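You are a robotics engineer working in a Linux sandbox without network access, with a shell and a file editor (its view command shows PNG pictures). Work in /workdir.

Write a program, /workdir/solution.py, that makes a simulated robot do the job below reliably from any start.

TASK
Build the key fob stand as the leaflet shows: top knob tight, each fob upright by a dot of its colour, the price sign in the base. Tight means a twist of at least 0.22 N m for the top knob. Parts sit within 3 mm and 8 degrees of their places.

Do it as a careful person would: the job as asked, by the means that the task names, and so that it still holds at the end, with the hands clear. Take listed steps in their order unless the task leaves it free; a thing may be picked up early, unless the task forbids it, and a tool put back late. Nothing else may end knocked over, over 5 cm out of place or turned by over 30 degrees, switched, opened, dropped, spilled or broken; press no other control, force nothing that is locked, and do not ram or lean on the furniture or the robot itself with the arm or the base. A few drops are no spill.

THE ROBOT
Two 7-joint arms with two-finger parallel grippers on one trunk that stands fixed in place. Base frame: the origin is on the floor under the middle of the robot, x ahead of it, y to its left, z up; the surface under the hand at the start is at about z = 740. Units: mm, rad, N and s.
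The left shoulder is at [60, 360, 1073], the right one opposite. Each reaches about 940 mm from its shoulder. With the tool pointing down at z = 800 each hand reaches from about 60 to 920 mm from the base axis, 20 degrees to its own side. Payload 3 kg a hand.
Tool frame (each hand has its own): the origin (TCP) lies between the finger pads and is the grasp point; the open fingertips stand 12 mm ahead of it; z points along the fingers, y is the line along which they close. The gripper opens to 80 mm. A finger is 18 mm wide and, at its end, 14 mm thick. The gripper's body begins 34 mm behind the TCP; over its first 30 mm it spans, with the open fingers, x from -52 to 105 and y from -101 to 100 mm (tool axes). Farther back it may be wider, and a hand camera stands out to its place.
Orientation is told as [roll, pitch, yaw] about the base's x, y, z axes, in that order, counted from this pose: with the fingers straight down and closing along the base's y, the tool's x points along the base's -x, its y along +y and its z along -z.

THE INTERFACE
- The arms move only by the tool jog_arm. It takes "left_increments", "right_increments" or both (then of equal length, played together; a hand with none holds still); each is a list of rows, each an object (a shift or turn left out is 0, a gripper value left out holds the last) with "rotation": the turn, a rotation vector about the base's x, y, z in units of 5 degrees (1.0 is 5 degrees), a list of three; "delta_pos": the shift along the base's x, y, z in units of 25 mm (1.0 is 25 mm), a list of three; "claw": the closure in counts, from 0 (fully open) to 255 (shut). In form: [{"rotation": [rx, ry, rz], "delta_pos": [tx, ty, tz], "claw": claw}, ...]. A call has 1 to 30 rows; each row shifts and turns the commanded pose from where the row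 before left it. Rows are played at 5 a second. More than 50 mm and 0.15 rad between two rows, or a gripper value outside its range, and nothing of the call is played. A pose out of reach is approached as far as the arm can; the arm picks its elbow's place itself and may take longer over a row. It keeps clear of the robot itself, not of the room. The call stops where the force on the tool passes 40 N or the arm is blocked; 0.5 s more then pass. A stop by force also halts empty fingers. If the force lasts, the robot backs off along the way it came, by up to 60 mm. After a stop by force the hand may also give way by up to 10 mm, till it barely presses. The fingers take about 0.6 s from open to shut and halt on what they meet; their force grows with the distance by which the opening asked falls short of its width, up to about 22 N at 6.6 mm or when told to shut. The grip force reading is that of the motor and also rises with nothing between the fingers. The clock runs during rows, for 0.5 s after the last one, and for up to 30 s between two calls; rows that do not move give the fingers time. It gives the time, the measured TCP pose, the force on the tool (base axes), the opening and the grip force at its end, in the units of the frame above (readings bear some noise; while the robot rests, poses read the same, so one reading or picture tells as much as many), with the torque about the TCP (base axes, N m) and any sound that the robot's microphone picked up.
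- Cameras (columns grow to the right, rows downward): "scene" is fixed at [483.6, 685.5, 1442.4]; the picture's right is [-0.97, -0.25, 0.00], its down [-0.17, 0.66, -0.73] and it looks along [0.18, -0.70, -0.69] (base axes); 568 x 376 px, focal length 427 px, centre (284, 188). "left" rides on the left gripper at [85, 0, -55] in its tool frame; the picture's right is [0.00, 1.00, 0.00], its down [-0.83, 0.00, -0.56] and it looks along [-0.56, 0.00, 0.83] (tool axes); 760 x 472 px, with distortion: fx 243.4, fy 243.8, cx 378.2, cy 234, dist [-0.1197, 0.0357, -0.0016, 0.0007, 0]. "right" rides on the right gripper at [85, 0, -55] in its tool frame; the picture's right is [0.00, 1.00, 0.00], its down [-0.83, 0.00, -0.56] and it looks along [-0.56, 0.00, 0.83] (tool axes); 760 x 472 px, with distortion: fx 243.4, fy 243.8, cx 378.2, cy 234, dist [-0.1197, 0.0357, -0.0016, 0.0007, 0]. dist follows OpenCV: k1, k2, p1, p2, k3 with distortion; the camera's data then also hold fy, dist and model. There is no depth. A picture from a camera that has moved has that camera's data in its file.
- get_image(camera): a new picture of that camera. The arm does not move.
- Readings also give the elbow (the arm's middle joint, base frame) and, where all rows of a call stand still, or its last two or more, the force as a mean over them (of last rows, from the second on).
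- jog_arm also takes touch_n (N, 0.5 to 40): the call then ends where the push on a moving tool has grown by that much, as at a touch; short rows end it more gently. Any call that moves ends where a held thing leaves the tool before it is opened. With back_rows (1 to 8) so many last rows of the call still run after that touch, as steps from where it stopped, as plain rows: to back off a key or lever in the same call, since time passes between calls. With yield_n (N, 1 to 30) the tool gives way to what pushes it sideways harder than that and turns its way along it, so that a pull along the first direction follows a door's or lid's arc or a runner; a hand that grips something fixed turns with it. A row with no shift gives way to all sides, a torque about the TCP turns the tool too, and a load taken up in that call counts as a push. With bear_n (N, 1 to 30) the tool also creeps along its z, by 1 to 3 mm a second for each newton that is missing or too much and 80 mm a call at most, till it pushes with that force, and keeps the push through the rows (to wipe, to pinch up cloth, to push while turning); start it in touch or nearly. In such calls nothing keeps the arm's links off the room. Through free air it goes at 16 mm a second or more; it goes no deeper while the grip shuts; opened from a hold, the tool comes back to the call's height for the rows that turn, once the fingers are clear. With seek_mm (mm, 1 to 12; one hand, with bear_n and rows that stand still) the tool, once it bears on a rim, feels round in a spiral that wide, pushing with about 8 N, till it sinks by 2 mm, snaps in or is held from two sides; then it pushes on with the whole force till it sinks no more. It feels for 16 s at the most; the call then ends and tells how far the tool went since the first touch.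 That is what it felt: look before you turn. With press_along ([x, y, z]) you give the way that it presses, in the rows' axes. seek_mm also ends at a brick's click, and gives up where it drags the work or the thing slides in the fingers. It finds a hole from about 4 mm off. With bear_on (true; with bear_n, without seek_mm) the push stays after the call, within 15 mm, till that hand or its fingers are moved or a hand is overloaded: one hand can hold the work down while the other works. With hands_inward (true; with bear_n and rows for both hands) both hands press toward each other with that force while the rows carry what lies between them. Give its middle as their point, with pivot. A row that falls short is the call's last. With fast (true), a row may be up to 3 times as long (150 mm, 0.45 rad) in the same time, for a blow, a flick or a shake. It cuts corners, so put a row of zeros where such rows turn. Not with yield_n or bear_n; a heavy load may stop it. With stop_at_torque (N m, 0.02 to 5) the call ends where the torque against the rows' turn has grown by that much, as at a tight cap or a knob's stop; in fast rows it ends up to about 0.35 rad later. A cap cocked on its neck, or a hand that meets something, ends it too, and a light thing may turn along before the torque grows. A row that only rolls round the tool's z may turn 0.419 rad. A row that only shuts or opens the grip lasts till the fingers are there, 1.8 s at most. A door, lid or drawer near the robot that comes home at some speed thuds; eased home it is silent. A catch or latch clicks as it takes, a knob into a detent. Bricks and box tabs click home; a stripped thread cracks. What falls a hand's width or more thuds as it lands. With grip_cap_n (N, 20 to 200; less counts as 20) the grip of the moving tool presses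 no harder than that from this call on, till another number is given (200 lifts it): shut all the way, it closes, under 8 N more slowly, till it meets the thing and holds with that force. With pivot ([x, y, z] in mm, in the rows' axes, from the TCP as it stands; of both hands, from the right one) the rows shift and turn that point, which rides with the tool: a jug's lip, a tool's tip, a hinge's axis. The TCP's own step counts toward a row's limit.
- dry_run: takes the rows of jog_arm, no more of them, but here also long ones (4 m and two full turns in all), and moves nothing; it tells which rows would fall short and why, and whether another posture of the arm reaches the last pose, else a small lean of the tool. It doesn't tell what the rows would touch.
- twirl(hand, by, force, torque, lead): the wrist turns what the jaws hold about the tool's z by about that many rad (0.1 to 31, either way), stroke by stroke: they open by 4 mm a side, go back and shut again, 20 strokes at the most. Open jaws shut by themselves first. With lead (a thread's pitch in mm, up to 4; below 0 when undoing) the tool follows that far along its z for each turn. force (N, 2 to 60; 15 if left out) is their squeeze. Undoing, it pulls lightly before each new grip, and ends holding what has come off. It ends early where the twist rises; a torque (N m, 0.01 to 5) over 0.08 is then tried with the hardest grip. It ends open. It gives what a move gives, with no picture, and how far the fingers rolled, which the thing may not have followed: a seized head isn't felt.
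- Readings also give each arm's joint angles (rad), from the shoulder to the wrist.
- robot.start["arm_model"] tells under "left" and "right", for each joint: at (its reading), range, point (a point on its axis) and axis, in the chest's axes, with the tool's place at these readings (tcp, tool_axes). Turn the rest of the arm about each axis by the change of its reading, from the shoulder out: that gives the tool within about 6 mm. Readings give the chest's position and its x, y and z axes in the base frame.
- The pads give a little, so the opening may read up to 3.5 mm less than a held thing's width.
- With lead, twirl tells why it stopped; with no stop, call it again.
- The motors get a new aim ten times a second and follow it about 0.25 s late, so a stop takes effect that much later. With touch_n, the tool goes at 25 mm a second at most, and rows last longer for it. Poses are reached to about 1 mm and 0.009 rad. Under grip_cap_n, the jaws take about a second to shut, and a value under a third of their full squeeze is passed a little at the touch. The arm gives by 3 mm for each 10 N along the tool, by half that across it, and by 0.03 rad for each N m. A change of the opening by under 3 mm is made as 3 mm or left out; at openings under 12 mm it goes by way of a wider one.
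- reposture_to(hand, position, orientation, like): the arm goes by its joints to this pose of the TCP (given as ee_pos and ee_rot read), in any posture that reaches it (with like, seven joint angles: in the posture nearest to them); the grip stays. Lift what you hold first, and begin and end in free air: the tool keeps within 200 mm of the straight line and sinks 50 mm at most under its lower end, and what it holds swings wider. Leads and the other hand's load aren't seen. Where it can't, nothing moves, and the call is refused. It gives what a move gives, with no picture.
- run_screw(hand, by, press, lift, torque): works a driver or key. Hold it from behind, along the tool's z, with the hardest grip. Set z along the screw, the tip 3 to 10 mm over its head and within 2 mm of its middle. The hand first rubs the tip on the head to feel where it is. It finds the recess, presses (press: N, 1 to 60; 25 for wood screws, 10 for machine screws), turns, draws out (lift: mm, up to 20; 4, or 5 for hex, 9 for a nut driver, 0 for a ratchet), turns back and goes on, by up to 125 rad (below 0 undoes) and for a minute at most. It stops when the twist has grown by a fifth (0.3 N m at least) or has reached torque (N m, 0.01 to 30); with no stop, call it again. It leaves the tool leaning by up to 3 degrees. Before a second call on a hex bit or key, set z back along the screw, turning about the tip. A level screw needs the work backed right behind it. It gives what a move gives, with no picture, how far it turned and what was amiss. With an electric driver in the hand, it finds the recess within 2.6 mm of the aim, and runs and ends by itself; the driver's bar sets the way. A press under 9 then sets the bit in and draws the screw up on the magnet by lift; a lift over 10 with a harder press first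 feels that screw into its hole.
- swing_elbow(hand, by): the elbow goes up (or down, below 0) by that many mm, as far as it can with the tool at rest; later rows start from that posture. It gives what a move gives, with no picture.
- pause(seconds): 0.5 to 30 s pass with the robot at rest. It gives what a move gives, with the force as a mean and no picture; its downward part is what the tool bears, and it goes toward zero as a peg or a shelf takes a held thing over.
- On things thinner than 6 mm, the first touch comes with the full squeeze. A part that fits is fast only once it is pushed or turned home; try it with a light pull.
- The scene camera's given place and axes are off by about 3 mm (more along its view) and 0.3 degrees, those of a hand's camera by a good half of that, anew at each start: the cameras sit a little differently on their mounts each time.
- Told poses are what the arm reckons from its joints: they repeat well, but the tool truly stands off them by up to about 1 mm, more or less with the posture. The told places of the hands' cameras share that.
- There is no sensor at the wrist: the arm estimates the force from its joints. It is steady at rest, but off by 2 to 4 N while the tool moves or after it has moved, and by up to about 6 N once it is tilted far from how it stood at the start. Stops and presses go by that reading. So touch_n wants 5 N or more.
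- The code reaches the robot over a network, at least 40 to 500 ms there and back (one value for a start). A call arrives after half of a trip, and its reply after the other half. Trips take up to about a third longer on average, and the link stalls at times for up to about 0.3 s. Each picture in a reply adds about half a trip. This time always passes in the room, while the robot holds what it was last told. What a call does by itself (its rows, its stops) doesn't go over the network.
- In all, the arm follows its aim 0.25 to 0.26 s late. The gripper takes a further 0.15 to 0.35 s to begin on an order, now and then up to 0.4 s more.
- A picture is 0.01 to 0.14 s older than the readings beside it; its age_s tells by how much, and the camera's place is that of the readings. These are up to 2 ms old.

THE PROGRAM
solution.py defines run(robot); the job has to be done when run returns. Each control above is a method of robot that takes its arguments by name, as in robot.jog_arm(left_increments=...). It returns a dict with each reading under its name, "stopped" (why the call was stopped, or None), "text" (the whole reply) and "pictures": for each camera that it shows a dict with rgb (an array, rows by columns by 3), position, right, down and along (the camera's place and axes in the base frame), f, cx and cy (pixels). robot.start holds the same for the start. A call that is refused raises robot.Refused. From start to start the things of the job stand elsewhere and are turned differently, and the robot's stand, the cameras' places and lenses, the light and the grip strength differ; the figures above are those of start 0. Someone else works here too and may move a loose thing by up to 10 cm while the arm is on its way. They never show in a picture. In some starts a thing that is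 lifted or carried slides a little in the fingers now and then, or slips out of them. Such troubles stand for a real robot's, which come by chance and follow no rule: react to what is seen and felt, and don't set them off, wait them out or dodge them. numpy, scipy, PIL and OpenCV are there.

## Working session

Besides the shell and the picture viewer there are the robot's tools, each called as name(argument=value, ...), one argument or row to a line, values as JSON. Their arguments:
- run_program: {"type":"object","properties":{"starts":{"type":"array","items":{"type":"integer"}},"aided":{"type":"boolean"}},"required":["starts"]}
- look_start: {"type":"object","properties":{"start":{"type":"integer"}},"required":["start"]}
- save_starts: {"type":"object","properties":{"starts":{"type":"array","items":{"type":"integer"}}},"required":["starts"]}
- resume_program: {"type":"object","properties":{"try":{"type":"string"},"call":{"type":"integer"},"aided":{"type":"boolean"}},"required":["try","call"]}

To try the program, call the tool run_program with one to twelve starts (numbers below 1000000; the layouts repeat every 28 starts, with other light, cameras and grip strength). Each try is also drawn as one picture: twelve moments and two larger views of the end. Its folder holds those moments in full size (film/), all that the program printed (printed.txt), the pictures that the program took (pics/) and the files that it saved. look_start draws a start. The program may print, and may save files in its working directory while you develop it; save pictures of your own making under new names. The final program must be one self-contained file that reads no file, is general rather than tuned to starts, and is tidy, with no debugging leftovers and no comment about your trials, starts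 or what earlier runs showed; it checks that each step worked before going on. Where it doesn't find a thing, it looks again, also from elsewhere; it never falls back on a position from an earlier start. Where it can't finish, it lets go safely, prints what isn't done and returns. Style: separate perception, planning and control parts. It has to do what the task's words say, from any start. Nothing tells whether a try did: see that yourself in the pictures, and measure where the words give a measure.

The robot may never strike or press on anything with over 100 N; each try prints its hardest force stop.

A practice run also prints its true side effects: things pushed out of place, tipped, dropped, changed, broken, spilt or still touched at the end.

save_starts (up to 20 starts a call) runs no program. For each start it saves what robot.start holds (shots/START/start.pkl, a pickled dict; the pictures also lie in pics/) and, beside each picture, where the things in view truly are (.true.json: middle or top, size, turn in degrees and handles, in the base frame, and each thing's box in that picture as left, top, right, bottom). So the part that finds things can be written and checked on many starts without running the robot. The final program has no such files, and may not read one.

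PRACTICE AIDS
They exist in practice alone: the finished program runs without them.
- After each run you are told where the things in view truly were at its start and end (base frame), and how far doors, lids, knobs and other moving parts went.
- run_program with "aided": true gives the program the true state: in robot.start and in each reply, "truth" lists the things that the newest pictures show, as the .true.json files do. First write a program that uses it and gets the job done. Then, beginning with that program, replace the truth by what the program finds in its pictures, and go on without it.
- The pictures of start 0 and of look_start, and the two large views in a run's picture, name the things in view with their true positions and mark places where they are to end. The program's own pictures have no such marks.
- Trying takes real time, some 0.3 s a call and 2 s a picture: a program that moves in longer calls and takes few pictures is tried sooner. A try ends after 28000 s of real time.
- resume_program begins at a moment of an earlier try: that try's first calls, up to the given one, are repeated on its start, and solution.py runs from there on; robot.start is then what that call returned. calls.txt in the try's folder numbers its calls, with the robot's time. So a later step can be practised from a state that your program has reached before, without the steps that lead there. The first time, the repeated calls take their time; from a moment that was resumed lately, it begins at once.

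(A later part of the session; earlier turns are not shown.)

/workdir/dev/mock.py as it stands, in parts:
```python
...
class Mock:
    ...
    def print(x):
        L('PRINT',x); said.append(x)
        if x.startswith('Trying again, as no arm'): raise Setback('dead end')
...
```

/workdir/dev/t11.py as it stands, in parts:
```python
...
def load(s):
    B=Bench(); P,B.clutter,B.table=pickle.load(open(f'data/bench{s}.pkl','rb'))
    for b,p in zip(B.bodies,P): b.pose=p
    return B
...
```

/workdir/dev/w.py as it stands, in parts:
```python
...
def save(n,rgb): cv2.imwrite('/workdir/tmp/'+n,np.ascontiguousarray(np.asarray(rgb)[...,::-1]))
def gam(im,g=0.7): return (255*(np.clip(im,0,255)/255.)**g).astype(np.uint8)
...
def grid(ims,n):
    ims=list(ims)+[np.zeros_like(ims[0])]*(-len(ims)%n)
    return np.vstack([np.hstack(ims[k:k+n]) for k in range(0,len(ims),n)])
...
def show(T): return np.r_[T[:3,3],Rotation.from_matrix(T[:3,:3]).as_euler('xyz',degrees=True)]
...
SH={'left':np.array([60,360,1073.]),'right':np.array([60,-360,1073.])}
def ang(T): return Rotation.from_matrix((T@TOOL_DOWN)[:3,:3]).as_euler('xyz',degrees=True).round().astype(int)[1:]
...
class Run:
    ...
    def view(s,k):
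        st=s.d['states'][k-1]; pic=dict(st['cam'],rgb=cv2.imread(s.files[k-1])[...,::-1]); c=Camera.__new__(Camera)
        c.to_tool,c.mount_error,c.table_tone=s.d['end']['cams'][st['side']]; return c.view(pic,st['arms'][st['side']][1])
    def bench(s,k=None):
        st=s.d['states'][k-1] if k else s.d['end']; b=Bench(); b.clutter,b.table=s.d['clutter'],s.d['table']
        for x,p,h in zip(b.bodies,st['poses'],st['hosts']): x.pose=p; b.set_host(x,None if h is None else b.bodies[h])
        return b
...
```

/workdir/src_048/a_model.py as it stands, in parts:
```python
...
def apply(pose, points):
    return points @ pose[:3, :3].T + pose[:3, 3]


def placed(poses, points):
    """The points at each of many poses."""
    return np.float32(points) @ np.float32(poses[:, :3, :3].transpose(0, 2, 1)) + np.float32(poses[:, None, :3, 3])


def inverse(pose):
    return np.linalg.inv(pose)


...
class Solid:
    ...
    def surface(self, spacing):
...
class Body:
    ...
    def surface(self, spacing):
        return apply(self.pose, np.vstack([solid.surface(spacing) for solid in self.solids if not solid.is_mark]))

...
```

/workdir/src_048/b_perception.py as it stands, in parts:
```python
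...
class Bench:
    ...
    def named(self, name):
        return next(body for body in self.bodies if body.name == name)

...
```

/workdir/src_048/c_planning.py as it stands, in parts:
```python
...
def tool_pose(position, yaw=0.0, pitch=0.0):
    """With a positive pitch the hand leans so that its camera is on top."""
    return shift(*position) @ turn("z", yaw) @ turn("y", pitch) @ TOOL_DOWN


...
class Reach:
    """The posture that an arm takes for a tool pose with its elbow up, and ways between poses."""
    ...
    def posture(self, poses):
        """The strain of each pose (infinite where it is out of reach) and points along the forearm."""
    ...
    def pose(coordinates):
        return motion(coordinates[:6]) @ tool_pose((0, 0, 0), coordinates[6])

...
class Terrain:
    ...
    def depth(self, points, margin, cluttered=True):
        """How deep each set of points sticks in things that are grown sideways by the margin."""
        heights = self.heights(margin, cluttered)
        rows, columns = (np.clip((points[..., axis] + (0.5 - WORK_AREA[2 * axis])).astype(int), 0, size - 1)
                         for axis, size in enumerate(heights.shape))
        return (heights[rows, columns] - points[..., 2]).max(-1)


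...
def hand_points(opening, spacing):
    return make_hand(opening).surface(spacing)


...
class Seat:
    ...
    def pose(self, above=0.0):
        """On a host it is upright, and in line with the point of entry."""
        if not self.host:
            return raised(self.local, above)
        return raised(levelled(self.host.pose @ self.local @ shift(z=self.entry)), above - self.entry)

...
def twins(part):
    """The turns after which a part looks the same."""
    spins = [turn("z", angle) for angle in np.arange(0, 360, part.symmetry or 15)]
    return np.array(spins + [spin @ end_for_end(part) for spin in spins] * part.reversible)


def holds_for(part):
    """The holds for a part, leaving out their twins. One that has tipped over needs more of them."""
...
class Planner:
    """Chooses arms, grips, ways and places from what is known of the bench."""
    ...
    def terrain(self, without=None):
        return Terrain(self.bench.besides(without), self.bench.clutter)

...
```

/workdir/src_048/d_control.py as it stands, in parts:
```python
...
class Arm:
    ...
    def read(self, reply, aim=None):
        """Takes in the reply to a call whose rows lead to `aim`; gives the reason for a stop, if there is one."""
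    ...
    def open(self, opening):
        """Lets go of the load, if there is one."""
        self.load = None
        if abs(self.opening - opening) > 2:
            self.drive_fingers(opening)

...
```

```bash
cd /workdir && W=260 dev/lg 048_start137 390 760 q | grep -E "choose|blocked" | cut -c1-260 | head -40
```

```text
390 = choose -> T(right blue fob c5.3 pick[782. -26.5 755.3 0. 45. -120.] place[622.1 79.1 817.4 0. -45. 90.8] drop0)H([11.8 0 30.] z[-0.7 0. -0.7] w28+14 shallow)
396 jog r 19 {t6.0} [782.9 -28.2 766.6] [-0.2 45. -121.2] F [-2.3 0.1 3.] Tz 0.40 w 41.5 q [-0.33 1.489 0.948 1.354 -0.963 0.218 -3.564] STOP 11  the arm was blocked; the commanded pose is now the measured one 
398 jog r 11 {t6.0} [788.7 -28.7 768.7] [0.8 45.7 -120.8] F [-2.5 0.1 0.9] Tz 0.26 w 41.5 q [-0.323 1.496 0.949 1.333 -0.965 0.209 -3.573] STOP 9  the arm was blocked (hand on something outside); the commanded pose is now the 
420 = choose -> T(right blue fob c13.4 pick[782.5 -27.4 755.3 0 45. -121.2] place[622.1 79.1 817.4 0. -45. 90.8] drop0)H([11.8 0 30.] z[-0.7 0. -0.7] w28+14 shallow)
427 jog r 19 {t6.0} [788.3 -28.3 768.7] [0.7 45.6 -120.8] F [-2.2 0.3 1.4] Tz 0.04 w 41.5 q [-0.335 1.518 0.977 1.326 -1.021 0.23 -3.547] STOP 18  the arm was blocked (hand on something outside); the commanded pose is now the 
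429 jog r 12 {t6.0} [790.8 -29.1 769.4] [1.2 45.9 -120.4] F [-2.3 0.5 1.1] Tz -0.01 w 41.5 q [-0.335 1.524 0.981 1.319 -1.018 0.23 -3.56] STOP 10  the arm was blocked (hand on something outside); the commanded pose is now the 
454 = choose -> T(right blue fob c21.4 pick[782.4 -27.6 755.3 0 45. -121.1] place[622.1 79.1 817.4 0. -45. 90.8] drop0)H([11.8 0 30.] z[-0.7 0. -0.7] w28+14 shallow)
460 jog r 19 {t6.0} [788. -28.4 768.1] [0.8 45.7 -120.5] F [-2.1 -0.1 1.8] Tz 0.24 w 41.5 q [-0.368 1.574 1.045 1.314 -1.143 0.278 -3.506] STOP 17  the arm was blocked (hand on something outside); the commanded pose is now the 
462 jog r 12 {t6.0} [790. -28.8 769.9] [1.2 46.1 -120.4] F [-2.2 -0.3 1.4] Tz 0.06 w 41.5 q [-0.365 1.574 1.042 1.311 -1.141 0.269 -3.506] STOP 9  the arm was blocked (hand on something outside); the commanded pose is now the 
487 = choose -> T(right blue fob c29.3 pick[782.4 -27.3 755.3 0 45. -120.7] place[622.1 79.1 817.4 0. -45. 90.8] drop0)H([11.8 0 30.] z[-0.7 0. -0.7] w28+14 shallow)
493 jog r 19 {t6.0} [786.9 -28.1 767.9] [0.6 45.6 -120.6] F [-1.6 0.2 1.] Tz 0.30 w 41.5 q [-0.37 1.576 1.047 1.316 -1.145 0.281 -3.506] STOP 17  the arm was blocked (hand on something outside); the commanded pose is now the 
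495 jog r 12 {t6.0} [789.2 -28.3 770.4] [1.3 46.1 -120.4] F [-1.5 -0.2 0.4] Tz 0.16 w 41.5 q [-0.367 1.571 1.04 1.314 -1.148 0.267 -3.499] STOP 10  the arm was blocked (hand on something outside); the commanded pose is now the 
520 = choose -> T(right blue fob c37.4 pick[782.5 -27.5 755.3 0 45. -120.9] place[622.1 79.1 817.4 0. -45. 90.8] drop0)H([11.8 0 30.] z[-0.7 0. -0.7] w28+14 shallow)
526 jog r 19 {t6.0} [786.7 -27.2 768.8] [0.9 45.6 -120.7] F [-3. 0.2 1.1] Tz 0.05 w 41.5 q [-0.367 1.569 1.038 1.318 -1.155 0.272 -3.484] STOP 17  the arm was blocked (hand on something outside); the commanded pose is now the 
528 jog r 13 {t6.0} [785.7 -27.7 768.8] [0.9 45.5 -120.7] F [-1.9 0.2 1.6] Tz 0.13 w 41.5 q [-0.368 1.566 1.035 1.323 -1.157 0.272 -3.48] STOP 3  the arm was blocked; the commanded pose is now the measured one 
553 = choose -> T(right blue fob c45.4 pick[782.4 -27.5 755.3 0 45. -121.4] place[622.1 79.1 817.4 0. -45. 90.8] drop0)H([-11.8 0. 30.] z[0.7 0. -0.7] w28+14 shallow)
559 jog r 19 {t6.0} [781.7 -27.4 765.7] [0. 44.9 -120.7] F [-1.4 1. 1.3] Tz 0.34 w 41.5 q [-0.379 1.576 1.051 1.332 -1.162 0.295 -3.491] STOP 11  the arm was blocked; the commanded pose is now the measured one 
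561 jog r 11 {t6.0} [781.9 -27.5 765.7] [0. 44.9 -120.7] F [-1.6 1.4 1.2] Tz 0.14 w 41.5 q [-0.379 1.576 1.051 1.332 -1.161 0.295 -3.492] STOP 3  the arm was blocked (hand on something outside); the commanded pose is now the 
586 = choose -> T(right blue fob c53.4 pick[782.4 -27.6 755.3 0 45. -121.1] place[622.1 79.1 817.4 0. -45. 90.8] drop0)H([11.8 0 30.] z[-0.7 0. -0.7] w28+14 shallow)
592 jog r 19 {t6.0} [787.5 -28.1 768.8] [0.4 45.9 -120.8] F [-2.1 -0.4 0.9] Tz 0.20 w 41.5 q [-0.367 1.571 1.04 1.318 -1.126 0.272 -3.513] STOP 17  the arm was blocked (hand on something outside); the commanded pose is now the 
594 jog r 13 {t6.0} [789.2 -28.3 769.3] [1. 45.9 -120.4] F [-1.4 0.3 1.4] Tz 0.16 w 41.5 q [-0.363 1.567 1.037 1.312 -1.126 0.269 -3.515] STOP 10  the arm was blocked (hand on something outside); the commanded pose is now the 
618 = choose -> T(right blue fob c61.4 pick[782.5 -27.4 755.3 0 45. -121.1] place[622.1 79.1 817.4 0. -45. 90.8] drop0)H([11.8 0 30.] z[-0.7 0. -0.7] w28+14 shallow)
624 jog r 19 {t6.0} [788.1 -27.9 768.6] [1. 45.9 -119.7] F [-2.9 0.5 0.9] Tz 0.08 w 41.5 q [-0.37 1.58 1.051 1.312 -1.129 0.283 -3.534] STOP 17  the arm was blocked (hand on something outside); the commanded pose is now the 
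626 jog r 12 {t6.0} [790.9 -29. 770.1] [1.5 46.2 -119.7] F [-3.1 0.1 1.5] Tz -0.05 w 41.5 q [-0.367 1.58 1.049 1.306 -1.127 0.274 -3.536] STOP 9  the arm was blocked (hand on something outside); the commanded pose is now the 
650 = choose -> T(right blue fob c69.4 pick[782.4 -27.6 755.3 0 45. -121.] place[622.1 79.1 817.4 0. -45. 90.8] drop0)H([11.8 0 30.] z[-0.7 0. -0.7] w28+14 shallow)
656 jog r 19 {t6.0} [787.7 -28.1 768.2] [1. 45.6 -120.6] F [-2.4 -0.8 0.6] Tz 0.28 w 41.5 q [-0.368 1.576 1.047 1.312 -1.162 0.281 -3.489] STOP 17  the arm was blocked (hand on something outside); the commanded pose is now the 
658 jog r 12 {t6.0} [790.3 -29.3 769.2] [1.3 45.9 -120.5] F [-1.9 -0.8 1.3] Tz 0.26 w 41.5 q [-0.367 1.58 1.049 1.306 -1.155 0.278 -3.499] STOP 10  the arm was blocked (hand on something outside); the commanded pose is now the 
683 = choose -> T(right blue fob c77.4 pick[782.4 -27.4 755.3 0 45. -121.] place[622.1 79.1 817.4 0. -45. 90.8] drop0)H([11.8 0 30.] z[-0.7 0. -0.7] w28+14 shallow)
689 jog r 19 {t6.0} [787.1 -27.6 768.6] [0.8 45.8 -120.1] F [-2.4 -0.5 1.9] Tz 0.10 w 41.5 q [-0.374 1.581 1.052 1.316 -1.148 0.283 -3.512] STOP 18  the arm was blocked (hand on something outside); the commanded pose is now the 
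691 jog r 13 {t6.0} [788.9 -28.3 770.4] [1.2 46.2 -120.2] F [-2.1 -0.3 1.8] Tz 0.08 w 41.5 q [-0.37 1.58 1.051 1.314 -1.147 0.272 -3.512] STOP 9  the arm was blocked (hand on something outside); the commanded pose is now the 
715 = choose -> T(right blue fob c85.4 pick[782.2 -27.6 755.3 0 45. -121.1] place[622.1 79.1 817.4 0. -45. 90.8] drop0)H([-11.8 0. 30.] z[0.7 0. -0.7] w28+14 shallow)
721 jog r 19 {t6.0} [786.9 -27.9 767.7] [1.1 45.5 -120.1] F [-1.9 0.6 1.3] Tz 0.11 w 41.5 q [-0.372 1.58 1.051 1.314 -1.161 0.286 -3.501] STOP 18  the arm was blocked (hand on something outside); the commanded pose is now the 
723 jog r 12 {t6.0} [789. -28.7 769.6] [1.6 45.9 -119.9] F [-1.9 0.3 1.4] Tz 0.08 w 41.5 q [-0.368 1.578 1.047 1.309 -1.159 0.276 -3.503] STOP 10  the arm was blocked (hand on something outside); the commanded pose is now the 
747 = choose -> T(right blue fob c93.4 pick[782.4 -27.5 755.3 0 45. -121.3] place[622.1 79.1 817.4 0. -45. 90.8] drop0)H([11.8 0 30.] z[-0.7 0. -0.7] w28+14 shallow)
753 jog r 19 {t6.0} [787.4 -27.3 769.2] [0.9 45.8 -120.8] F [-3.3 0. 1.] Tz -0.10 w 41.5 q [-0.363 1.566 1.033 1.318 -1.143 0.267 -3.491] STOP 17  the arm was blocked (hand on something outside); the commanded pose is now the 
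755 jog r 12 {t6.0} [788.9 -28.4 769.] [1.5 45.7 -120.3] F [-1.8 0.2 1.] Tz 0.20 w 41.5 q [-0.361 1.564 1.031 1.312 -1.14 0.267 -3.499] STOP 11  the arm was blocked (hand on something outside); the commanded pose is now the 
```

```bash
cd /workdir && cat > tmp/a1.py <<'E'
exec(open('/workdir/dev/w.py').read())
R=Run('048_start137'); R2=Run('048_start136')
a=gam(R.view(63).rgb); b=gam(R2.view(74).rgb)
save('a.png',np.hstack([a,b]))
B=R.bench(63); print([ (np.round(c.mean(0)),np.round(np.ptp(c,axis=0)),t) for c,t in B.clutter]); print(B.table)
E
python3 tmp/a1.py; ls runs/048_start137/film
```

```text
[(array([1128.,  -51.]), array([12., 18.]), np.float64(752.0)), (array([1124.,  708.]), array([18., 66.]), np.float64(752.0)), (array([1051., -683.]), array([18., 18.]), np.float64(752.0)), (array([ 964., -651.]), array([108.,  84.]), np.float64(752.0)), (array([1021.,   71.]), array([240., 444.]), np.float64(752.0)), (array([681., 680.]), array([126., 120.]), np.float64(752.0)), (array([531., 652.]), array([144., 144.]), np.float64(752.0)), (array([ 849., -432.]), array([708., 444.]), np.float64(752.0)), (array([1128.,  -51.]), array([12., 18.]), np.float64(764.0)), (array([1124.,  708.]), array([18., 66.]), np.float64(764.0)), (array([1104.,  -48.]), array([0., 0.]), np.float64(764.0)), (array([1051., -683.]), array([18., 18.]), np.float64(764.0)), (array([ 957., -644.]), array([96., 72.]), np.float64(764.0)), (array([1020.,   68.]), array([240., 444.]), np.float64(764.0)), (array([ 884., -550.]), array([72., 60.]), np.float64(764.0)), (array([679., 678.]), array([120., 120.]), np.float64(764.0)), (array([531., 649.]), array([144., 144.]), np.float64(764.0)), (array([ 820., -441.]), array([696., 432.]), np.float64(764.0)), (array([1124.,  -48.]), array([ 6., 12.]), np.float64(776.0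)), (array([1124.,  708.]), array([18., 66.]), np.float64(776.0)), (array([1104.,  -48.]), array([0., 0.]), np.float64(776.0)), (array([1065., -410.]), array([36., 96.]), np.float64(776.0)), (array([1051., -683.]), array([18., 18.]), np.float64(776.0)), (array([1029., -294.]), array([78., 90.]), np.float64(776.0)), (array([ 942., -633.]), array([78., 54.]), np.float64(776.0)), (array([1027.,   58.]), array([240., 432.]), np.float64(776.0)), (array([ 875., -539.]), array([42., 30.]), np.float64(776.0)), (array([672., 681.]), array([108., 120.]), np.float64(776.0)), (array([ 837., -399.]), array([468., 294.]), np.float64(776.0)), (array([527., 649.]), array([138., 144.]), np.float64(776.0)), (array([ 654., -526.]), array([414., 360.]), np.float64(776.0)), (array([1124.,  -48.]), array([ 6., 12.]), np.float64(788.0)), (array([1124.,  708.]), array([18., 66.]), np.float64(788.0)), (array([1104.,  -48.]), array([0., 0.]), np.float64(788.0)), (array([1068.,  -78.]), array([0., 0.]), np.float64(788.0)), (array([1050., -387.]), array([0., 6.]), np.float64(788.0)), (array([1051., -683.]), array([18., 18.]), np.float64(788.0)), (array([1020., -290.]), array([60., 72.]), np.float64(788.0)), (array([ 960., -312.]), array([12., 12.]), np.float64(788.0)), (array([ 933., -620.]), array([48., 30.]), np.float64(788.0)), (array([1030.,   51.]), array([240., 432.]), np.float64(788.0)), (array([ 871., -529.]), array([30., 12.]), np.float64(788.0)), (array([667., 682.]), array([ 96., 120.]), np.float64(788.0)), (array([ 833., -390.]), array([444., 252.]), np.float64(788.0)), (array([526., 643.]), array([126., 138.]), np.float64(788.0)), (array([ 638., -523.]), array([396., 354.]), np.float64(788.0)), (array([1122.,  -51.]), array([0., 6.]), np.float64(806.0)), (array([1124.,  708.]), array([18.,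 66.]), np.float64(806.0)), (array([1104.,  -48.]), array([0., 0.]), np.float64(806.0)), (array([1068.,  -78.]), array([0., 0.]), np.float64(806.0)), (array([1051., -683.]), array([18., 18.]), np.float64(806.0)), (array([1010., -506.]), array([6., 6.]), np.float64(806.0)), (array([1014., -292.]), array([42., 48.]), np.float64(806.0)), (array([ 998., -472.]), array([36., 36.]), np.float64(806.0)), (array([ 940., -610.]), array([18., 12.]), np.float64(806.0)), (array([1033.,   54.]), array([240., 432.]), np.float64(806.0)), (array([ 830., -377.]), array([282., 222.]), np.float64(806.0)), (array([662., 682.]), array([ 90., 120.]), np.float64(806.0)), (array([ 627., -327.]), array([48., 30.]), np.float64(806.0)), (array([530., 638.]), array([120., 114.]), np.float64(806.0)), (array([ 643., -532.]), array([378., 354.]), np.float64(806.0)), (array([1122.,  -51.]), array([0., 6.]), np.float64(830.0)), (array([1124.,  708.]), array([18., 66.]), np.float64(830.0)), (array([1104.,  -48.]), array([0., 0.]), np.float64(830.0)), (array([1068.,  -78.]), array([0., 0.]), np.float64(830.0)), (array([1051., -683.]), array([18., 18.]), np.float64(830.0)), (array([1008., -293.]), array([30., 36.]), np.float64(830.0)), (array([1027.,   56.]), array([240., 420.]), np.float64(830.0)), (array([ 906., -469.]), array([24., 24.]), np.float64(830.0)), (array([ 786., -591.]), array([12.,  6.]), np.float64(830.0)), (array([ 783., -627.]), array([6., 6.]), np.float64(830.0)), (array([ 846., -335.]), array([156., 126.]), np.float64(830.0)), (array([ 724., -343.]), array([72., 72.]), np.float64(830.0)), (array([ 675., -397.]), array([18., 24.]), np.float64(830.0)), (array([660., 675.]), array([ 66., 108.]), np.float64(830.0)), (array([ 621., -333.]), array([6., 6.]), np.float64(830.0)), (array([539., 635.]),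 array([90., 78.]), np.float64(830.0)), (array([ 620., -528.]), array([318., 348.]), np.float64(830.0)), (array([1124.,  708.]), array([18., 66.]), np.float64(870.0)), (array([1086.,  -72.]), array([0., 0.]), np.float64(870.0)), (array([1068.,  -78.]), array([0., 0.]), np.float64(870.0)), (array([1051., -680.]), array([18., 12.]), np.float64(870.0)), (array([ 915., -405.]), array([6., 6.]), np.float64(870.0)), (array([1017.,   55.]), array([228., 414.]), np.float64(870.0)), (array([ 874., -330.]), array([114.,  84.]), np.float64(870.0)), (array([ 783., -594.]), array([6., 0.]), np.float64(870.0)), (array([ 774., -333.]), array([0., 6.]), np.float64(870.0)), (array([ 728., -338.]), array([54., 66.]), np.float64(870.0)), (array([ 711., -545.]), array([78., 48.]), np.float64(870.0)), (array([ 675., -399.]), array([18., 18.]), np.float64(870.0)), (array([649., 654.]), array([36., 66.]), np.float64(870.0)), (array([533., 624.]), array([48., 42.]), np.float64(870.0)), (array([ 602., -521.]), array([306., 330.]), np.float64(870.0)), (array([1124.,  708.]), array([18., 66.]), np.float64(930.0)), (array([1098.,   54.]), array([0., 0.]), np.float64(930.0)), (array([1098.,   42.]), array([0., 0.]), np.float64(930.0)), (array([1102.,   18.]), array([ 6., 12.]), np.float64(930.0)), (array([1047., -678.]), array([ 6., 12.]), np.float64(930.0)), (array([1007.,   90.]), array([228., 408.]), np.float64(930.0)), (array([ 848., -340.]), array([6., 6.]), np.float64(930.0)), (array([ 702., -342.]), array([12., 12.]), np.float64(930.0)), (array([ 697., -560.]), array([48., 30.]), np.float64(930.0)), (array([ 637., -493.]), array([36., 18.]), np.float64(930.0)), (array([ 605., -524.]), array([300., 312.]), np.float64(930.0)), (array([1098.,   54.]), array([0., 0.]), np.float64(1020.0)), (array([1098.,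   42.]), array([0., 0.]), np.float64(1020.0)), (array([1102.,   18.]), array([ 6., 12.]), np.float64(1020.0)), (array([993.,  -8.]), array([30., 18.]), np.float64(1020.0)), (array([1006.,  -83.]), array([66., 78.]), np.float64(1020.0)), (array([943.,  36.]), array([24., 30.]), np.float64(1020.0)), (array([1010.,  156.]), array([228., 270.]), np.float64(1020.0)), (array([ 703., -607.]), array([48., 36.]), np.float64(1020.0)), (array([ 697., -560.]), array([48., 30.]), np.float64(1020.0)), (array([ 647., -559.]), array([30., 42.]), np.float64(1020.0)), (array([ 636., -493.]), array([36., 12.]), np.float64(1020.0)), (array([ 571., -469.]), array([78., 90.]), np.float64(1020.0)), (array([ 489., -405.]), array([24., 30.]), np.float64(1020.0))]
[[ 859.57  474.21]
 [ 859.56  483.14]
 [ 858.77  491.56]
 [ 857.37  499.33]
 [ 855.5   506.38]
 [ 853.32  512.69]
 [ 850.95  518.3 ]
 [ 848.5   523.24]
 [ 846.03  527.58]
 [ 843.34  531.79]
 [ 840.12  536.27]
 [ 836.27  540.97]
 [ 831.71  545.85]
 [ 826.35  550.79]
 [ 820.13  555.66]
 [ 813.05  560.29]
 [ 805.16  564.47]
 [ 796.58  568.02]
 [ 787.52  570.75]
 [ 778.23  572.56]
 [ 768.99  573.44]
 [ 760.06  573.42]
 [ 588.1   561.28]
 [ 580.05  559.38]
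 [ 473.77  504.83]
 [ 469.62  501.83]
 [ 466.62  497.67]
 [ 464.93  490.52]
 [ 562.47 -203.99]
 [ 776.11 -182.9 ]
 [ 785.04 -181.82]
 [ 811.85 -178.59]
 [ 848.11   -1.16]
 [ 849.04    4.74]
 [ 849.33    9.8 ]
 [ 859.57  474.21]]
00_0s.png
01_46s.png
02_84s.png
03_137s.png
04_196s.png
05_381s.png
06_548s.png
07_760s.png
08_1010s.png
09_1249s.png
10_1465s.png
11_1661s.png
```

View /workdir/tmp/a.png

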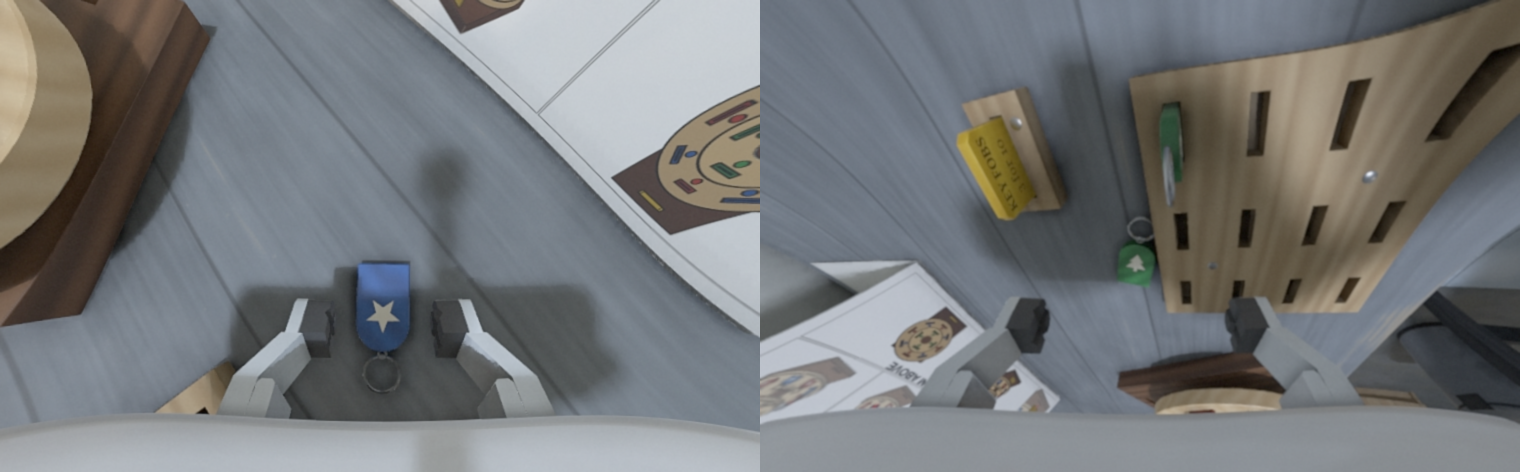

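```bash
cd /workdir && cat > tmp/a1.py <<'E'
exec(open('/workdir/dev/w.py').read())
ims=[cv2.imread(f)[...,::-1] for f in sorted(glob.glob('runs/048_start137/film/*.png'))]
save('a.png',grid([ims[k] for k in (0,8,9,10)],2))
E
python3 tmp/a1.py; sed -n '/^def make_hand/,/^def /p' src/a_model.py
```

```text
def make_hand(opening, pose=np.eye(4)):
    """The gripper with its camera and the arm's last link, in the tool frame."""
    gap = opening / 2
    solids = [box(None, 42, 206, (-100, -34)),
              box(None, (-52, -21), 36, (-80, -46)),
              box(None, (77, 113), 28, (-83, -49)),
              box(None, (21, 55), 28, (-100, -80)),
              box(None, (55, 80), 28, (-92, -68)),
              cylinder(None, 92, (-260, -105)),
              box(None, 70, (0, 100), (-165, -120)),
              box(None, 40, (-100, 0), (-125, -100))]
    for side in (-1, 1):
        solids.append(box(None, 18, (side * gap, side * (gap + 14)), (-10, 12)))
        solids.append(box(None, 21, (side * (gap + 3), side * (gap + 27)), (-34, -10)))
    return Body("hand", solids, pose=pose)


def make_pads(opening, pose):
```

View /workdir/tmp/a.png

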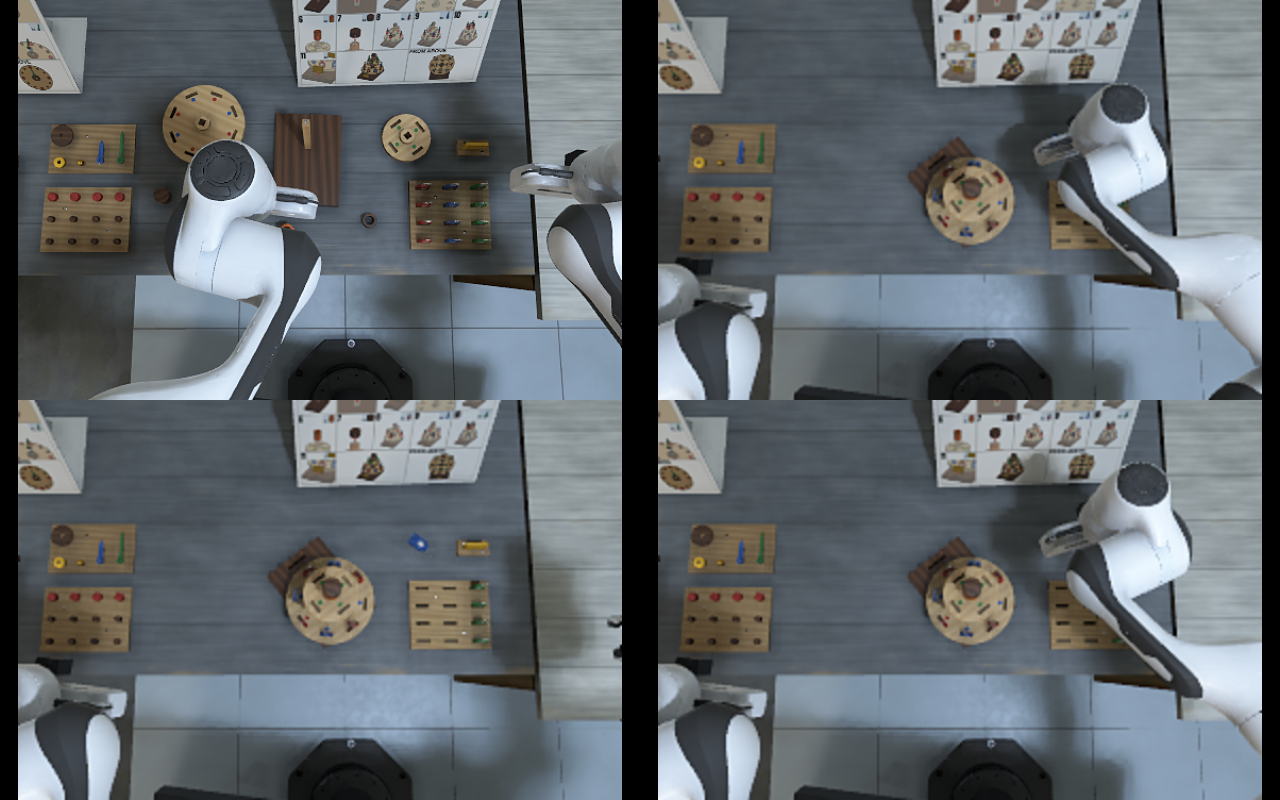

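```bash
cd /workdir && cat > tmp/a1.py <<'E'
exec(open('/workdir/dev/w.py').read())
R=Run('048_start137'); B=R.bench(63)
for p,yaw in (((782.9,-28.2,766.6),-121.2),((781.7,-27.4,765.7),-120.7),((790.8,-29.1,769.4),-120.4)):
    T=tool_pose(p,yaw,45)
    for b in B.bodies:
        P=apply(inverse(T),b.surface(1.5)); H=hand_points(41,2.5)
        from scipy.spatial import cKDTree
        d,i=cKDTree(H).query(P); k=d.argmin()
        if d[k]<40: print(b.name,np.round(b.middle),'dist %.1f'%d[k],P[k],H[i[k]])
    print()
s=B.named('sign'); print(show(s.pose), s.height, [x.half for x in s.solids])
E
python3 tmp/a1.py; W=260 dev/lg 048_start133 140 250 | grep -vE "fit refine|search" | cut -c1-230
```

```text
rack [ 628. -106.  747.] dist 21.7 [-36.39 -98.07 -18.77] [-21.   -98.04 -34.  ]
holder [ 790. -145.  747.] dist 17.6 [-64.88  29.92 -47.07] [-52.  18. -46.]
blue fob [780. -30. 743.] dist 6.8 [-12.75 -15.65  14.97] [ -9.  -20.5  12. ]
green fob [ 696. -159.  778.] dist 31.0 [ -76.39   -9.26 -137.28] [ -45.59   -6.16 -136.98]
sign [ 790. -145.  764.] dist 21.7 [-42.65  56.1  -67.25] [-21.    55.84 -68.22]

rack [ 628. -106.  747.] dist 20.8 [ -35.69 -100.21  -19.34] [ -21.   -100.52  -34.  ]
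holder [ 790. -145.  747.] dist 17.8 [-64.48  30.67 -47.94] [-52.    18.   -48.43]
blue fob [780. -30. 743.] dist 7.4 [-12.07 -14.19  14.38] [ -9.  -20.5  12. ]
green fob [ 696. -159.  778.] dist 30.3 [ -75.74   -9.14 -137.91] [ -45.59   -6.16 -136.98]
sign [ 790. -145.  764.] dist 21.4 [-42.41  56.86 -68.29] [-21.    55.84 -68.22]

rack [ 628. -106.  747.] dist 24.4 [-38.06 -98.2  -16.48] [-21.   -98.04 -34.  ]
holder [ 790. -145.  747.] dist 17.1 [-66.97  26.13 -45.19] [-52.  18. -46.]
blue fob [780. -30. 743.] dist 7.6 [-14.79 -22.91  16.88] [ -9.   -22.83  12.  ]
green fob [ 696. -159.  778.] dist 36.7 [ -80.62  -18.14 -138.3 ] [ -44.7   -10.87 -139.44]
sign [ 790. -145.  764.] dist 21.8 [-52.05  39.75 -65.  ] [-52.    18.   -65.43]

[ 789.67 -145.    744.     -0.      0.      6.87] 40 [array([ 3.5, 25. , 18. ]), array([ 3.5, 21. ,  2. ]), array([3.5, 2.8, 2.8]), array([3.5, 2.8, 2.8])]
141 = choose -> T(left orange sleeve c12.5 pick[878.9 14.3 778. 0 45. 165.] place[773.8 189.7 934.1 0. 45. -155.4] drop0)
147 jog l 10 {t9} [884.7 14.6 818.1] [0. 46.6 165.3] F [0.7 -1.5 -4.2] Tz 0.09 w 45.9 STOP 7  the arm was blocked (hand on something outside); the commanded pose is now the m 
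149 jog l 9 {t9} [887.4 14.9 820.] [-0.3 47.3 165.] F [1. -1. -3.6] Tz 0.09 w 45.9 STOP 5  the arm was blocked (hand on something outside); the commanded pose is now the m 
149 = feel [879.2 16.5 776.2 0. 45. 165.] -> 43.76
151 PRINT Trying again, as something is in the way of the fingers at the orange sleeve.
151 > find orange sleeve
161 = choose -> T(left orange sleeve c24.9 pick[878.5 15.6 778. 0 45. 163.9] place[773.8 189.7 934.1 0 45. -155.4] drop0)
167 jog l 10 {t9} [883.8 16.3 818.4] [0.4 46. 164.5] F [0.6 -2.5 -1.8] Tz 0.15 w 45.9 STOP 6  the arm was blocked (hand on something outside); the commanded pose is now the m 
169 jog l 9 {t9} [886.8 15.5 821.3] [0.3 47. 164.4] F [0.7 -1. -2.5] Tz 0.12 w 45.9 STOP 5  the arm was blocked (hand on something outside); the commanded pose is now the m 
169 = feel [879.2 16.5 776.2 0. 45. 163.9] -> 45.11
171 PRINT Trying again, as something is in the way of the fingers at the orange sleeve.
171 > find orange sleeve
181 = choose -> T(left orange sleeve c32.8 pick[878.4 15.7 778. 0 45. 164.3] place[773.8 189.7 934.1 0 45. -155.4] drop0)
188 jog l 11 {t9} [884.2 14.7 816.3] [0. 46.3 164.4] F [0.8 -1.2 -3.5] Tz 0.09 w 45.9 STOP 8  the arm was blocked (hand on something outside); the commanded pose is now the m 
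190 jog l 9 {t9} [888.2 15.6 819.] [0.2 46.9 164.7] F [0.9 -2.4 -0.8] Tz 0.25 w 45.9 STOP 6  the arm was blocked (hand on something outside); the commanded pose is now the m 
190 = feel [879.3 16.4 776.6 0. 45. 164.3] -> 42.40
192 PRINT Trying again, as something is in the way of the fingers at the orange sleeve.
192 > find orange sleeve
203 = choose -> T(left orange sleeve c41.1 pick[878.2 15.6 778. 0 45. 163.4] place[773.8 189.7 934.1 0 45. -155.4] drop0)
209 jog l 10 {t9} [884.2 14.6 816.1] [-0.2 46.1 163.2] F [1.1 -1. -2.3] Tz 0.11 w 45.9 STOP 7  the arm was blocked (hand on something outside); the commanded pose is now the m 
211 jog l 8 {t9} [887.1 15.5 819.5] [-0.1 46.9 163.4] F [1.4 -0.3 -2.7] Tz -0.01 w 45.9 STOP 5  the arm was blocked (hand on something outside); the commanded pose is now the m 
211 = feel [879.4 16.4 776.4 0. 45. 163.4] -> 43.09
213 PRINT Trying again, as something is in the way of the fingers at the orange sleeve.
213 > find orange sleeve
223 = choose -> T(left orange sleeve c45.4 pick[878.2 15.6 778. 0 45. 162.3] place[773.8 189.7 934.1 0 45. -155.4] drop0)
229 = feel [879.3 16.3 776.3 0. 45. 162.3] -> 0.17
233 PRINT Trying again, as the base is not where it was.
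236 jog l 6 {t6.0} [879.5 16.7 775.9] [0.2 45. 162.8] F [0.5 -1.1 -1.1] Tz 0.08 w 31.4 STOP 6  touch
238 jog l 2 {t6.0} [879.7 16.5 776.] [0.2 45. 162.7] F [2.2 -1.7 -1.1] Tz 0.01 w 31.4 STOP 2  touch
238 = feel [879.3 16.3 773.5 0. 44.8 162.4] -> 2.50
240 > find base
248 = better_spot [orange sleeve,knob] -> [778.9 206.3]
249 > shift_stand left H([0. 0. 184.] z[0.3 0. -1.] w14+14) [778.9 206.3 740. 0. 0 -2.9]
```

```bash
cd /workdir && cat > tmp/a1.py <<'E'
exec(open('/workdir/dev/w.py').read())
R=Run('048_start136'); B=R.bench(); P=Planner(B,SH)
f=[p for p in B.parts if p.tipped][0]; print(f.name,f.middle,show(f.pose))
T=P.terrain(f)
from scipy.spatial import cKDTree
print('gap to rack',cKDTree(B.rack.surface(1)).query(f.surface(1))[0].min())
for h in holds_for(f):
    g=f.pose@twins(f)@h.pose
    for q in g:
        if q[2,2]<-0.4 and abs(q[2,1])<0.4 and h.room==14:
            d=T.depth(placed(q[None],hand_points(h.opening,4)),0,False)[0]
            print(h.width,h.final,q[:3,3].round(),ang(q),'depth %.1f'%d,[P.reach[s].posture(q[None])[0].round(1) for s in SH])
st=pickle.load(open('shots/0/start.pkl','rb')); print(st['arm_model']['right']['range'])
E
python3 tmp/a1.py; W=260 dev/lg 048_start133 100 249 q | grep -E "base|blocked" | cut -c1-230
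```

```text
green fob [808.5  -19.12 743.5 ] [815.98  14.05 743.5   18.91 -90.    58.38]
gap to rack 0.15391822347374137
28 True [807. -24. 744.] [  66 -103] depth 39.0 [array([inf]), array([0.6])]
28 True [807. -24. 744.] [  63 -103] depth 35.6 [array([inf]), array([0.6])]
28 True [807. -24. 744.] [  45 -103] depth 25.0 [array([inf]), array([0.9])]
28 False [810. -14. 744.] [66 77] depth 85.6 [array([inf]), array([inf])]
28 False [810. -14. 744.] [63 77] depth 76.4 [array([inf]), array([inf])]
28 False [810. -14. 744.] [45 77] depth 25.0 [array([inf]), array([inf])]
28 True [809. -15. 755.] [  50 -103] depth 13.2 [array([inf]), array([0.8])]
28 False [812.  -2. 755.] [  50 -103] depth 13.2 [array([inf]), array([1.2])]
28 False [809. -15. 755.] [ -45 -103] depth 29.9 [array([inf]), array([inf])]
28 False [812.  -2. 755.] [ -45 -103] depth 29.9 [array([inf]), array([inf])]
28 False [809. -15. 755.] [ -30 -103] depth 13.2 [array([inf]), array([inf])]
28 False [812.  -2. 755.] [ -30 -103] depth 13.2 [array([inf]), array([inf])]
28 False [809. -15. 754.] [ -15 -103] depth 13.2 [array([inf]), array([inf])]
28 False [812.  -2. 754.] [ -15 -103] depth 13.2 [array([inf]), array([inf])]
28 False [809. -15. 753.] [   0 -103] depth 13.2 [array([inf]), array([inf])]
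28 False [812.  -2. 753.] [   0 -103] depth 13.2 [array([inf]), array([inf])]
28 False [809. -15. 754.] [  15 -103] depth 13.2 [array([inf]), array([inf])]
28 False [812.  -2. 754.] [  15 -103] depth 13.2 [array([inf]), array([inf])]
28 False [809. -15. 755.] [  30 -103] depth 13.2 [array([inf]), array([2.])]
28 False [812.  -2. 755.] [  30 -103] depth 13.2 [array([inf]), array([2.8])]
28 True [809. -15. 755.] [  45 -103] depth 13.2 [array([inf]), array([1.])]
28 False [812.  -2. 755.] [  45 -103] depth 13.2 [array([inf]), array([1.5])]
28 True [809. -15. 754.] [  60 -103] depth 21.4 [array([inf]), array([0.6])]
28 False [812.  -2. 754.] [  60 -103] depth 21.4 [array([inf]), array([1.])]
28 False [809. -15. 754.] [-60  77] depth 72.8 [array([inf]), array([0.5])]
28 False [812.  -2. 754.] [-60  77] depth 72.8 [array([inf]), array([0.9])]
28 False [809. -15. 755.] [-45  77] depth 43.6 [array([inf]), array([0.5])]
28 False [812.  -2. 755.] [-45  77] depth 43.6 [array([inf]), array([1.])]
28 False [809. -15. 755.] [-30  77] depth 13.2 [array([inf]), array([1.1])]
28 False [812.  -2. 755.] [-30  77] depth 13.2 [array([inf]), array([1.8])]
28 False [809. -15. 754.] [-15  77] depth 13.2 [array([inf]), array([inf])]
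28 False [812.  -2. 754.] [-15  77] depth 13.2 [array([inf]), array([inf])]
28 False [809. -15. 753.] [ 0 77] depth 13.2 [array([inf]), array([inf])]
28 False [812.  -2. 753.] [ 0 77] depth 13.2 [array([inf]), array([inf])]
28 False [809. -15. 754.] [15 77] depth 13.2 [array([inf]), array([inf])]
28 False [812.  -2. 754.] [15 77] depth 13.2 [array([inf]), array([inf])]
28 False [809. -15. 755.] [30 77] depth 13.2 [array([inf]), array([inf])]
28 False [812.  -2. 755.] [30 77] depth 13.2 [array([inf]), array([inf])]
28 False [809. -15. 755.] [45 77] depth 13.2 [array([inf]), array([inf])]
28 False [812.  -2. 755.] [45 77] depth 15.8 [array([inf]), array([inf])]
28 True [807. -24. 744.] [  55 -103] depth 26.4 [array([inf]), array([0.6])]
28 False [807. -24. 744.] [   0 -103] depth 22.2 [array([inf]), array([inf])]
28 False [807. -24. 744.] [  30 -103] depth 25.1 [array([inf]), array([1.8])]
28 False [807. -24. 744.] [  60 -103] depth 32.2 [array([inf]), array([0.6])]
28 False [807. -24. 744.] [-60  77] depth 83.6 [array([inf]), array([0.4])]
28 False [807. -24. 744.] [-30  77] depth 25.1 [array([inf]), array([1.])]
28 False [807. -24. 744.] [ 0 77] depth 22.2 [array([inf]), array([inf])]
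68 False [808. -19. 755.] [-45 167] depth 29.9 [array([inf]), array([inf])]
68 False [808. -19. 755.] [-30 167] depth 11.4 [array([inf]), array([inf])]
68 False [808. -19. 754.] [-15 167] depth 11.3 [array([inf]), array([inf])]
68 False [808. -19. 753.] [  0 167] depth 13.2 [array([inf]), array([inf])]
68 False [808. -19. 754.] [ 15 167] depth 13.2 [array([inf]), array([1.8])]
68 False [808. -19. 755.] [ 30 167] depth 13.2 [array([1.]), array([0.2])]
68 False [808. -19. 755.] [ 45 167] depth 8.0 [array([4.]), array([0.])]
68 False [808. -19. 755.] [-45 167] depth 29.9 [array([inf]), array([inf])]
68 False [808. -19. 755.] [-30 167] depth 11.4 [array([inf]), array([inf])]
68 False [808. -19. 754.] [-15 167] depth 11.3 [array([inf]), array([inf])]
68 False [808. -19. 753.] [  0 167] depth 13.2 [array([inf]), array([inf])]
68 False [808. -19. 754.] [ 15 167] depth 13.2 [array([inf]), array([1.8])]
68 False [808. -19. 755.] [ 30 167] depth 13.2 [array([1.]), array([0.2])]
68 False [808. -19. 755.] [ 45 167] depth 8.0 [array([4.]), array([0.])]
[[-2.86234, 2.86234], [-1.72788, 1.72788], [-2.86234, 2.86234], [0.10472, 3.03687], [-2.86234, 2.86234], [-0.57596, 3.12414], [-3.64774, 2.07694]]
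103 fit refine base pic 21 [734. -70.5 739.2 0.3 -0.2 -6.1] d [3.63 1.57 1.4 -0.02 -0.51 -0.37] sup 0.86 pres 0.80
128 fit refine base pic 25 [732.2 -71.9 738.1 0 0.3 -5.7] d [-1.82 -1.4 -1.09 -0.25 0.51 0.38] sup 0.87 pres 0.88
139 fit refine base pic 26 [773.3 189.5 738.1 -0.1 0.1 -5.4] d [-0.73 -0.02 -1.05 -0.28 0.35 0.66] sup 0.87 pres 0.91
147 jog l 10 {t9} [884.7 14.6 818.1] [0. 46.6 165.3] F [0.7 -1.5 -4.2] Tz 0.09 w 45.9 q [0.223 1.401 0.307 0.759 -0.983 0.265 -2.386] STOP 7  the arm was blocked (hand on something outside); the commanded pose is now the m 
149 jog l 9 {t9} [887.4 14.9 820.] [-0.3 47.3 165.] F [1. -1. -3.6] Tz 0.09 w 45.9 q [0.229 1.419 0.307 0.726 -0.974 0.267 -2.4] STOP 5  the arm was blocked (hand on something outside); the commanded pose is now the m 
167 jog l 10 {t9} [883.8 16.3 818.4] [0.4 46. 164.5] F [0.6 -2.5 -1.8] Tz 0.15 w 45.9 q [0.213 1.393 0.318 0.78 -0.948 0.26 -2.438] STOP 6  the arm was blocked (hand on something outside); the commanded pose is now the m 
169 jog l 9 {t9} [886.8 15.5 821.3] [0.3 47. 164.4] F [0.7 -1. -2.5] Tz 0.12 w 45.9 q [0.22 1.407 0.312 0.749 -0.944 0.251 -2.44] STOP 5  the arm was blocked (hand on something outside); the commanded pose is now the m 
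188 jog l 11 {t9} [884.2 14.7 816.3] [0. 46.3 164.4] F [0.8 -1.2 -3.5] Tz 0.09 w 45.9 q [0.227 1.4 0.295 0.764 -0.934 0.255 -2.433] STOP 8  the arm was blocked (hand on something outside); the commanded pose is now the m 
190 jog l 9 {t9} [888.2 15.6 819.] [0.2 46.9 164.7] F [0.9 -2.4 -0.8] Tz 0.25 w 45.9 q [0.232 1.422 0.3 0.724 -0.92 0.26 -2.45] STOP 6  the arm was blocked (hand on something outside); the commanded pose is now the m 
209 jog l 10 {t9} [884.2 14.6 816.1] [-0.2 46.1 163.2] F [1.1 -1. -2.3] Tz 0.11 w 45.9 q [0.222 1.403 0.311 0.766 -0.92 0.253 -2.473] STOP 7  the arm was blocked (hand on something outside); the commanded pose is now the m 
211 jog l 8 {t9} [887.1 15.5 819.5] [-0.1 46.9 163.4] F [1.4 -0.3 -2.7] Tz -0.01 w 45.9 q [0.223 1.415 0.311 0.742 -0.915 0.25 -2.48] STOP 5  the arm was blocked (hand on something outside); the commanded pose is now the m 
233 fit refine base pic 40 [777.5 192.6 738.4 -0.1 0.1 -5.1] d [4.15 3.13 0.23 -0.04 -0.02 0.31] sup 0.13 pres 0.11
233 PRINT Trying again, as the base is not where it was.
240 > find base
248 search base pic 42 2 True [798.9 196.3 847.5] z [-0.0, -0.0, 1.0] xz 0.00 None
```

```bash
cd /workdir && cat > tmp/fk.py <<'E'
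st=pickle.load(open('/workdir/shots/0/start.pkl','rb'))
def fk(side,q):
    m=st['arm_model'][side]; T=np.eye(4); pts=[]; axes=[]
    for p,a,q0,qq in zip(m['point'],m['axis'],m['at'],q):
        pts.append(apply(T,np.array(p,float))); axes.append(T[:3,:3]@a)
        M=np.eye(4); M[:3,:3]=Rotation.from_rotvec(np.array(a)*(qq-q0)).as_matrix(); M[:3,3]=p-M[:3,:3]@p; T=T@M
    c=np.array([0,0,1072.9]); return np.array(pts)+c,np.array(axes),apply(T,np.array(m['tcp'],float))+c
E
cat > tmp/a1.py <<'E'
exec(open('/workdir/dev/w.py').read()); exec(open('tmp/fk.py').read())
for side,q,pose in (('left',[0.223,1.401,0.307,0.759,-0.983,0.265,-2.386],tool_pose((884.7,14.6,818.1),165.3,46.6)),('right',[-0.33,1.489,0.948,1.354,-0.963,0.218,-3.564],tool_pose((782.9,-28.2,766.6),-121.2,45))):
    p,a,t=fk(side,q); print(np.c_[p,a][3:],t)
    s,l=Reach(SH[side]).posture(pose[None]); print(s); print(l[0][[0,1,4,8,9,10,11]])
E
python3 tmp/a1.py
```

```text
[[ 371.18  263.85 1048.8     0.26    0.92   -0.3 ]
 [ 712.    123.25  913.47   -0.76    0.39    0.52]
 [ 712.    123.25  913.47    0.64    0.58    0.5 ]
 [ 814.37   33.85  886.6    -0.7     0.18    0.69]] [884.68  15.34 817.94]
[4.62]
[[ 739.22   52.77  960.33]
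 [ 695.71  102.73  902.41]
 [ 605.6   139.2   972.76]
 [ 485.44  187.83 1066.56]
 [ 659.89   46.6   880.84]
 [ 618.93   71.25  918.48]
 [ 582.57  103.11  958.89]]
[[ 383.43 -399.92 1050.8     0.13    0.57    0.81]
 [ 647.31 -183.56  856.39    0.5     0.67   -0.55]
 [ 647.31 -183.56  856.39   -0.63    0.72    0.29]
 [ 746.71  -88.88  837.57    0.36    0.61   -0.71]] [783.16 -28.14 766.99]
[0.72]
[[ 707.08 -153.4   912.97]
 [ 634.86 -103.4   918.33]
 [ 563.21 -135.38 1009.13]
 [ 467.69 -178.02 1130.19]
 [ 665.64  -64.4   967.63]
 [ 626.3   -84.85 1007.4 ]
 [ 583.   -110.31 1040.82]]
```

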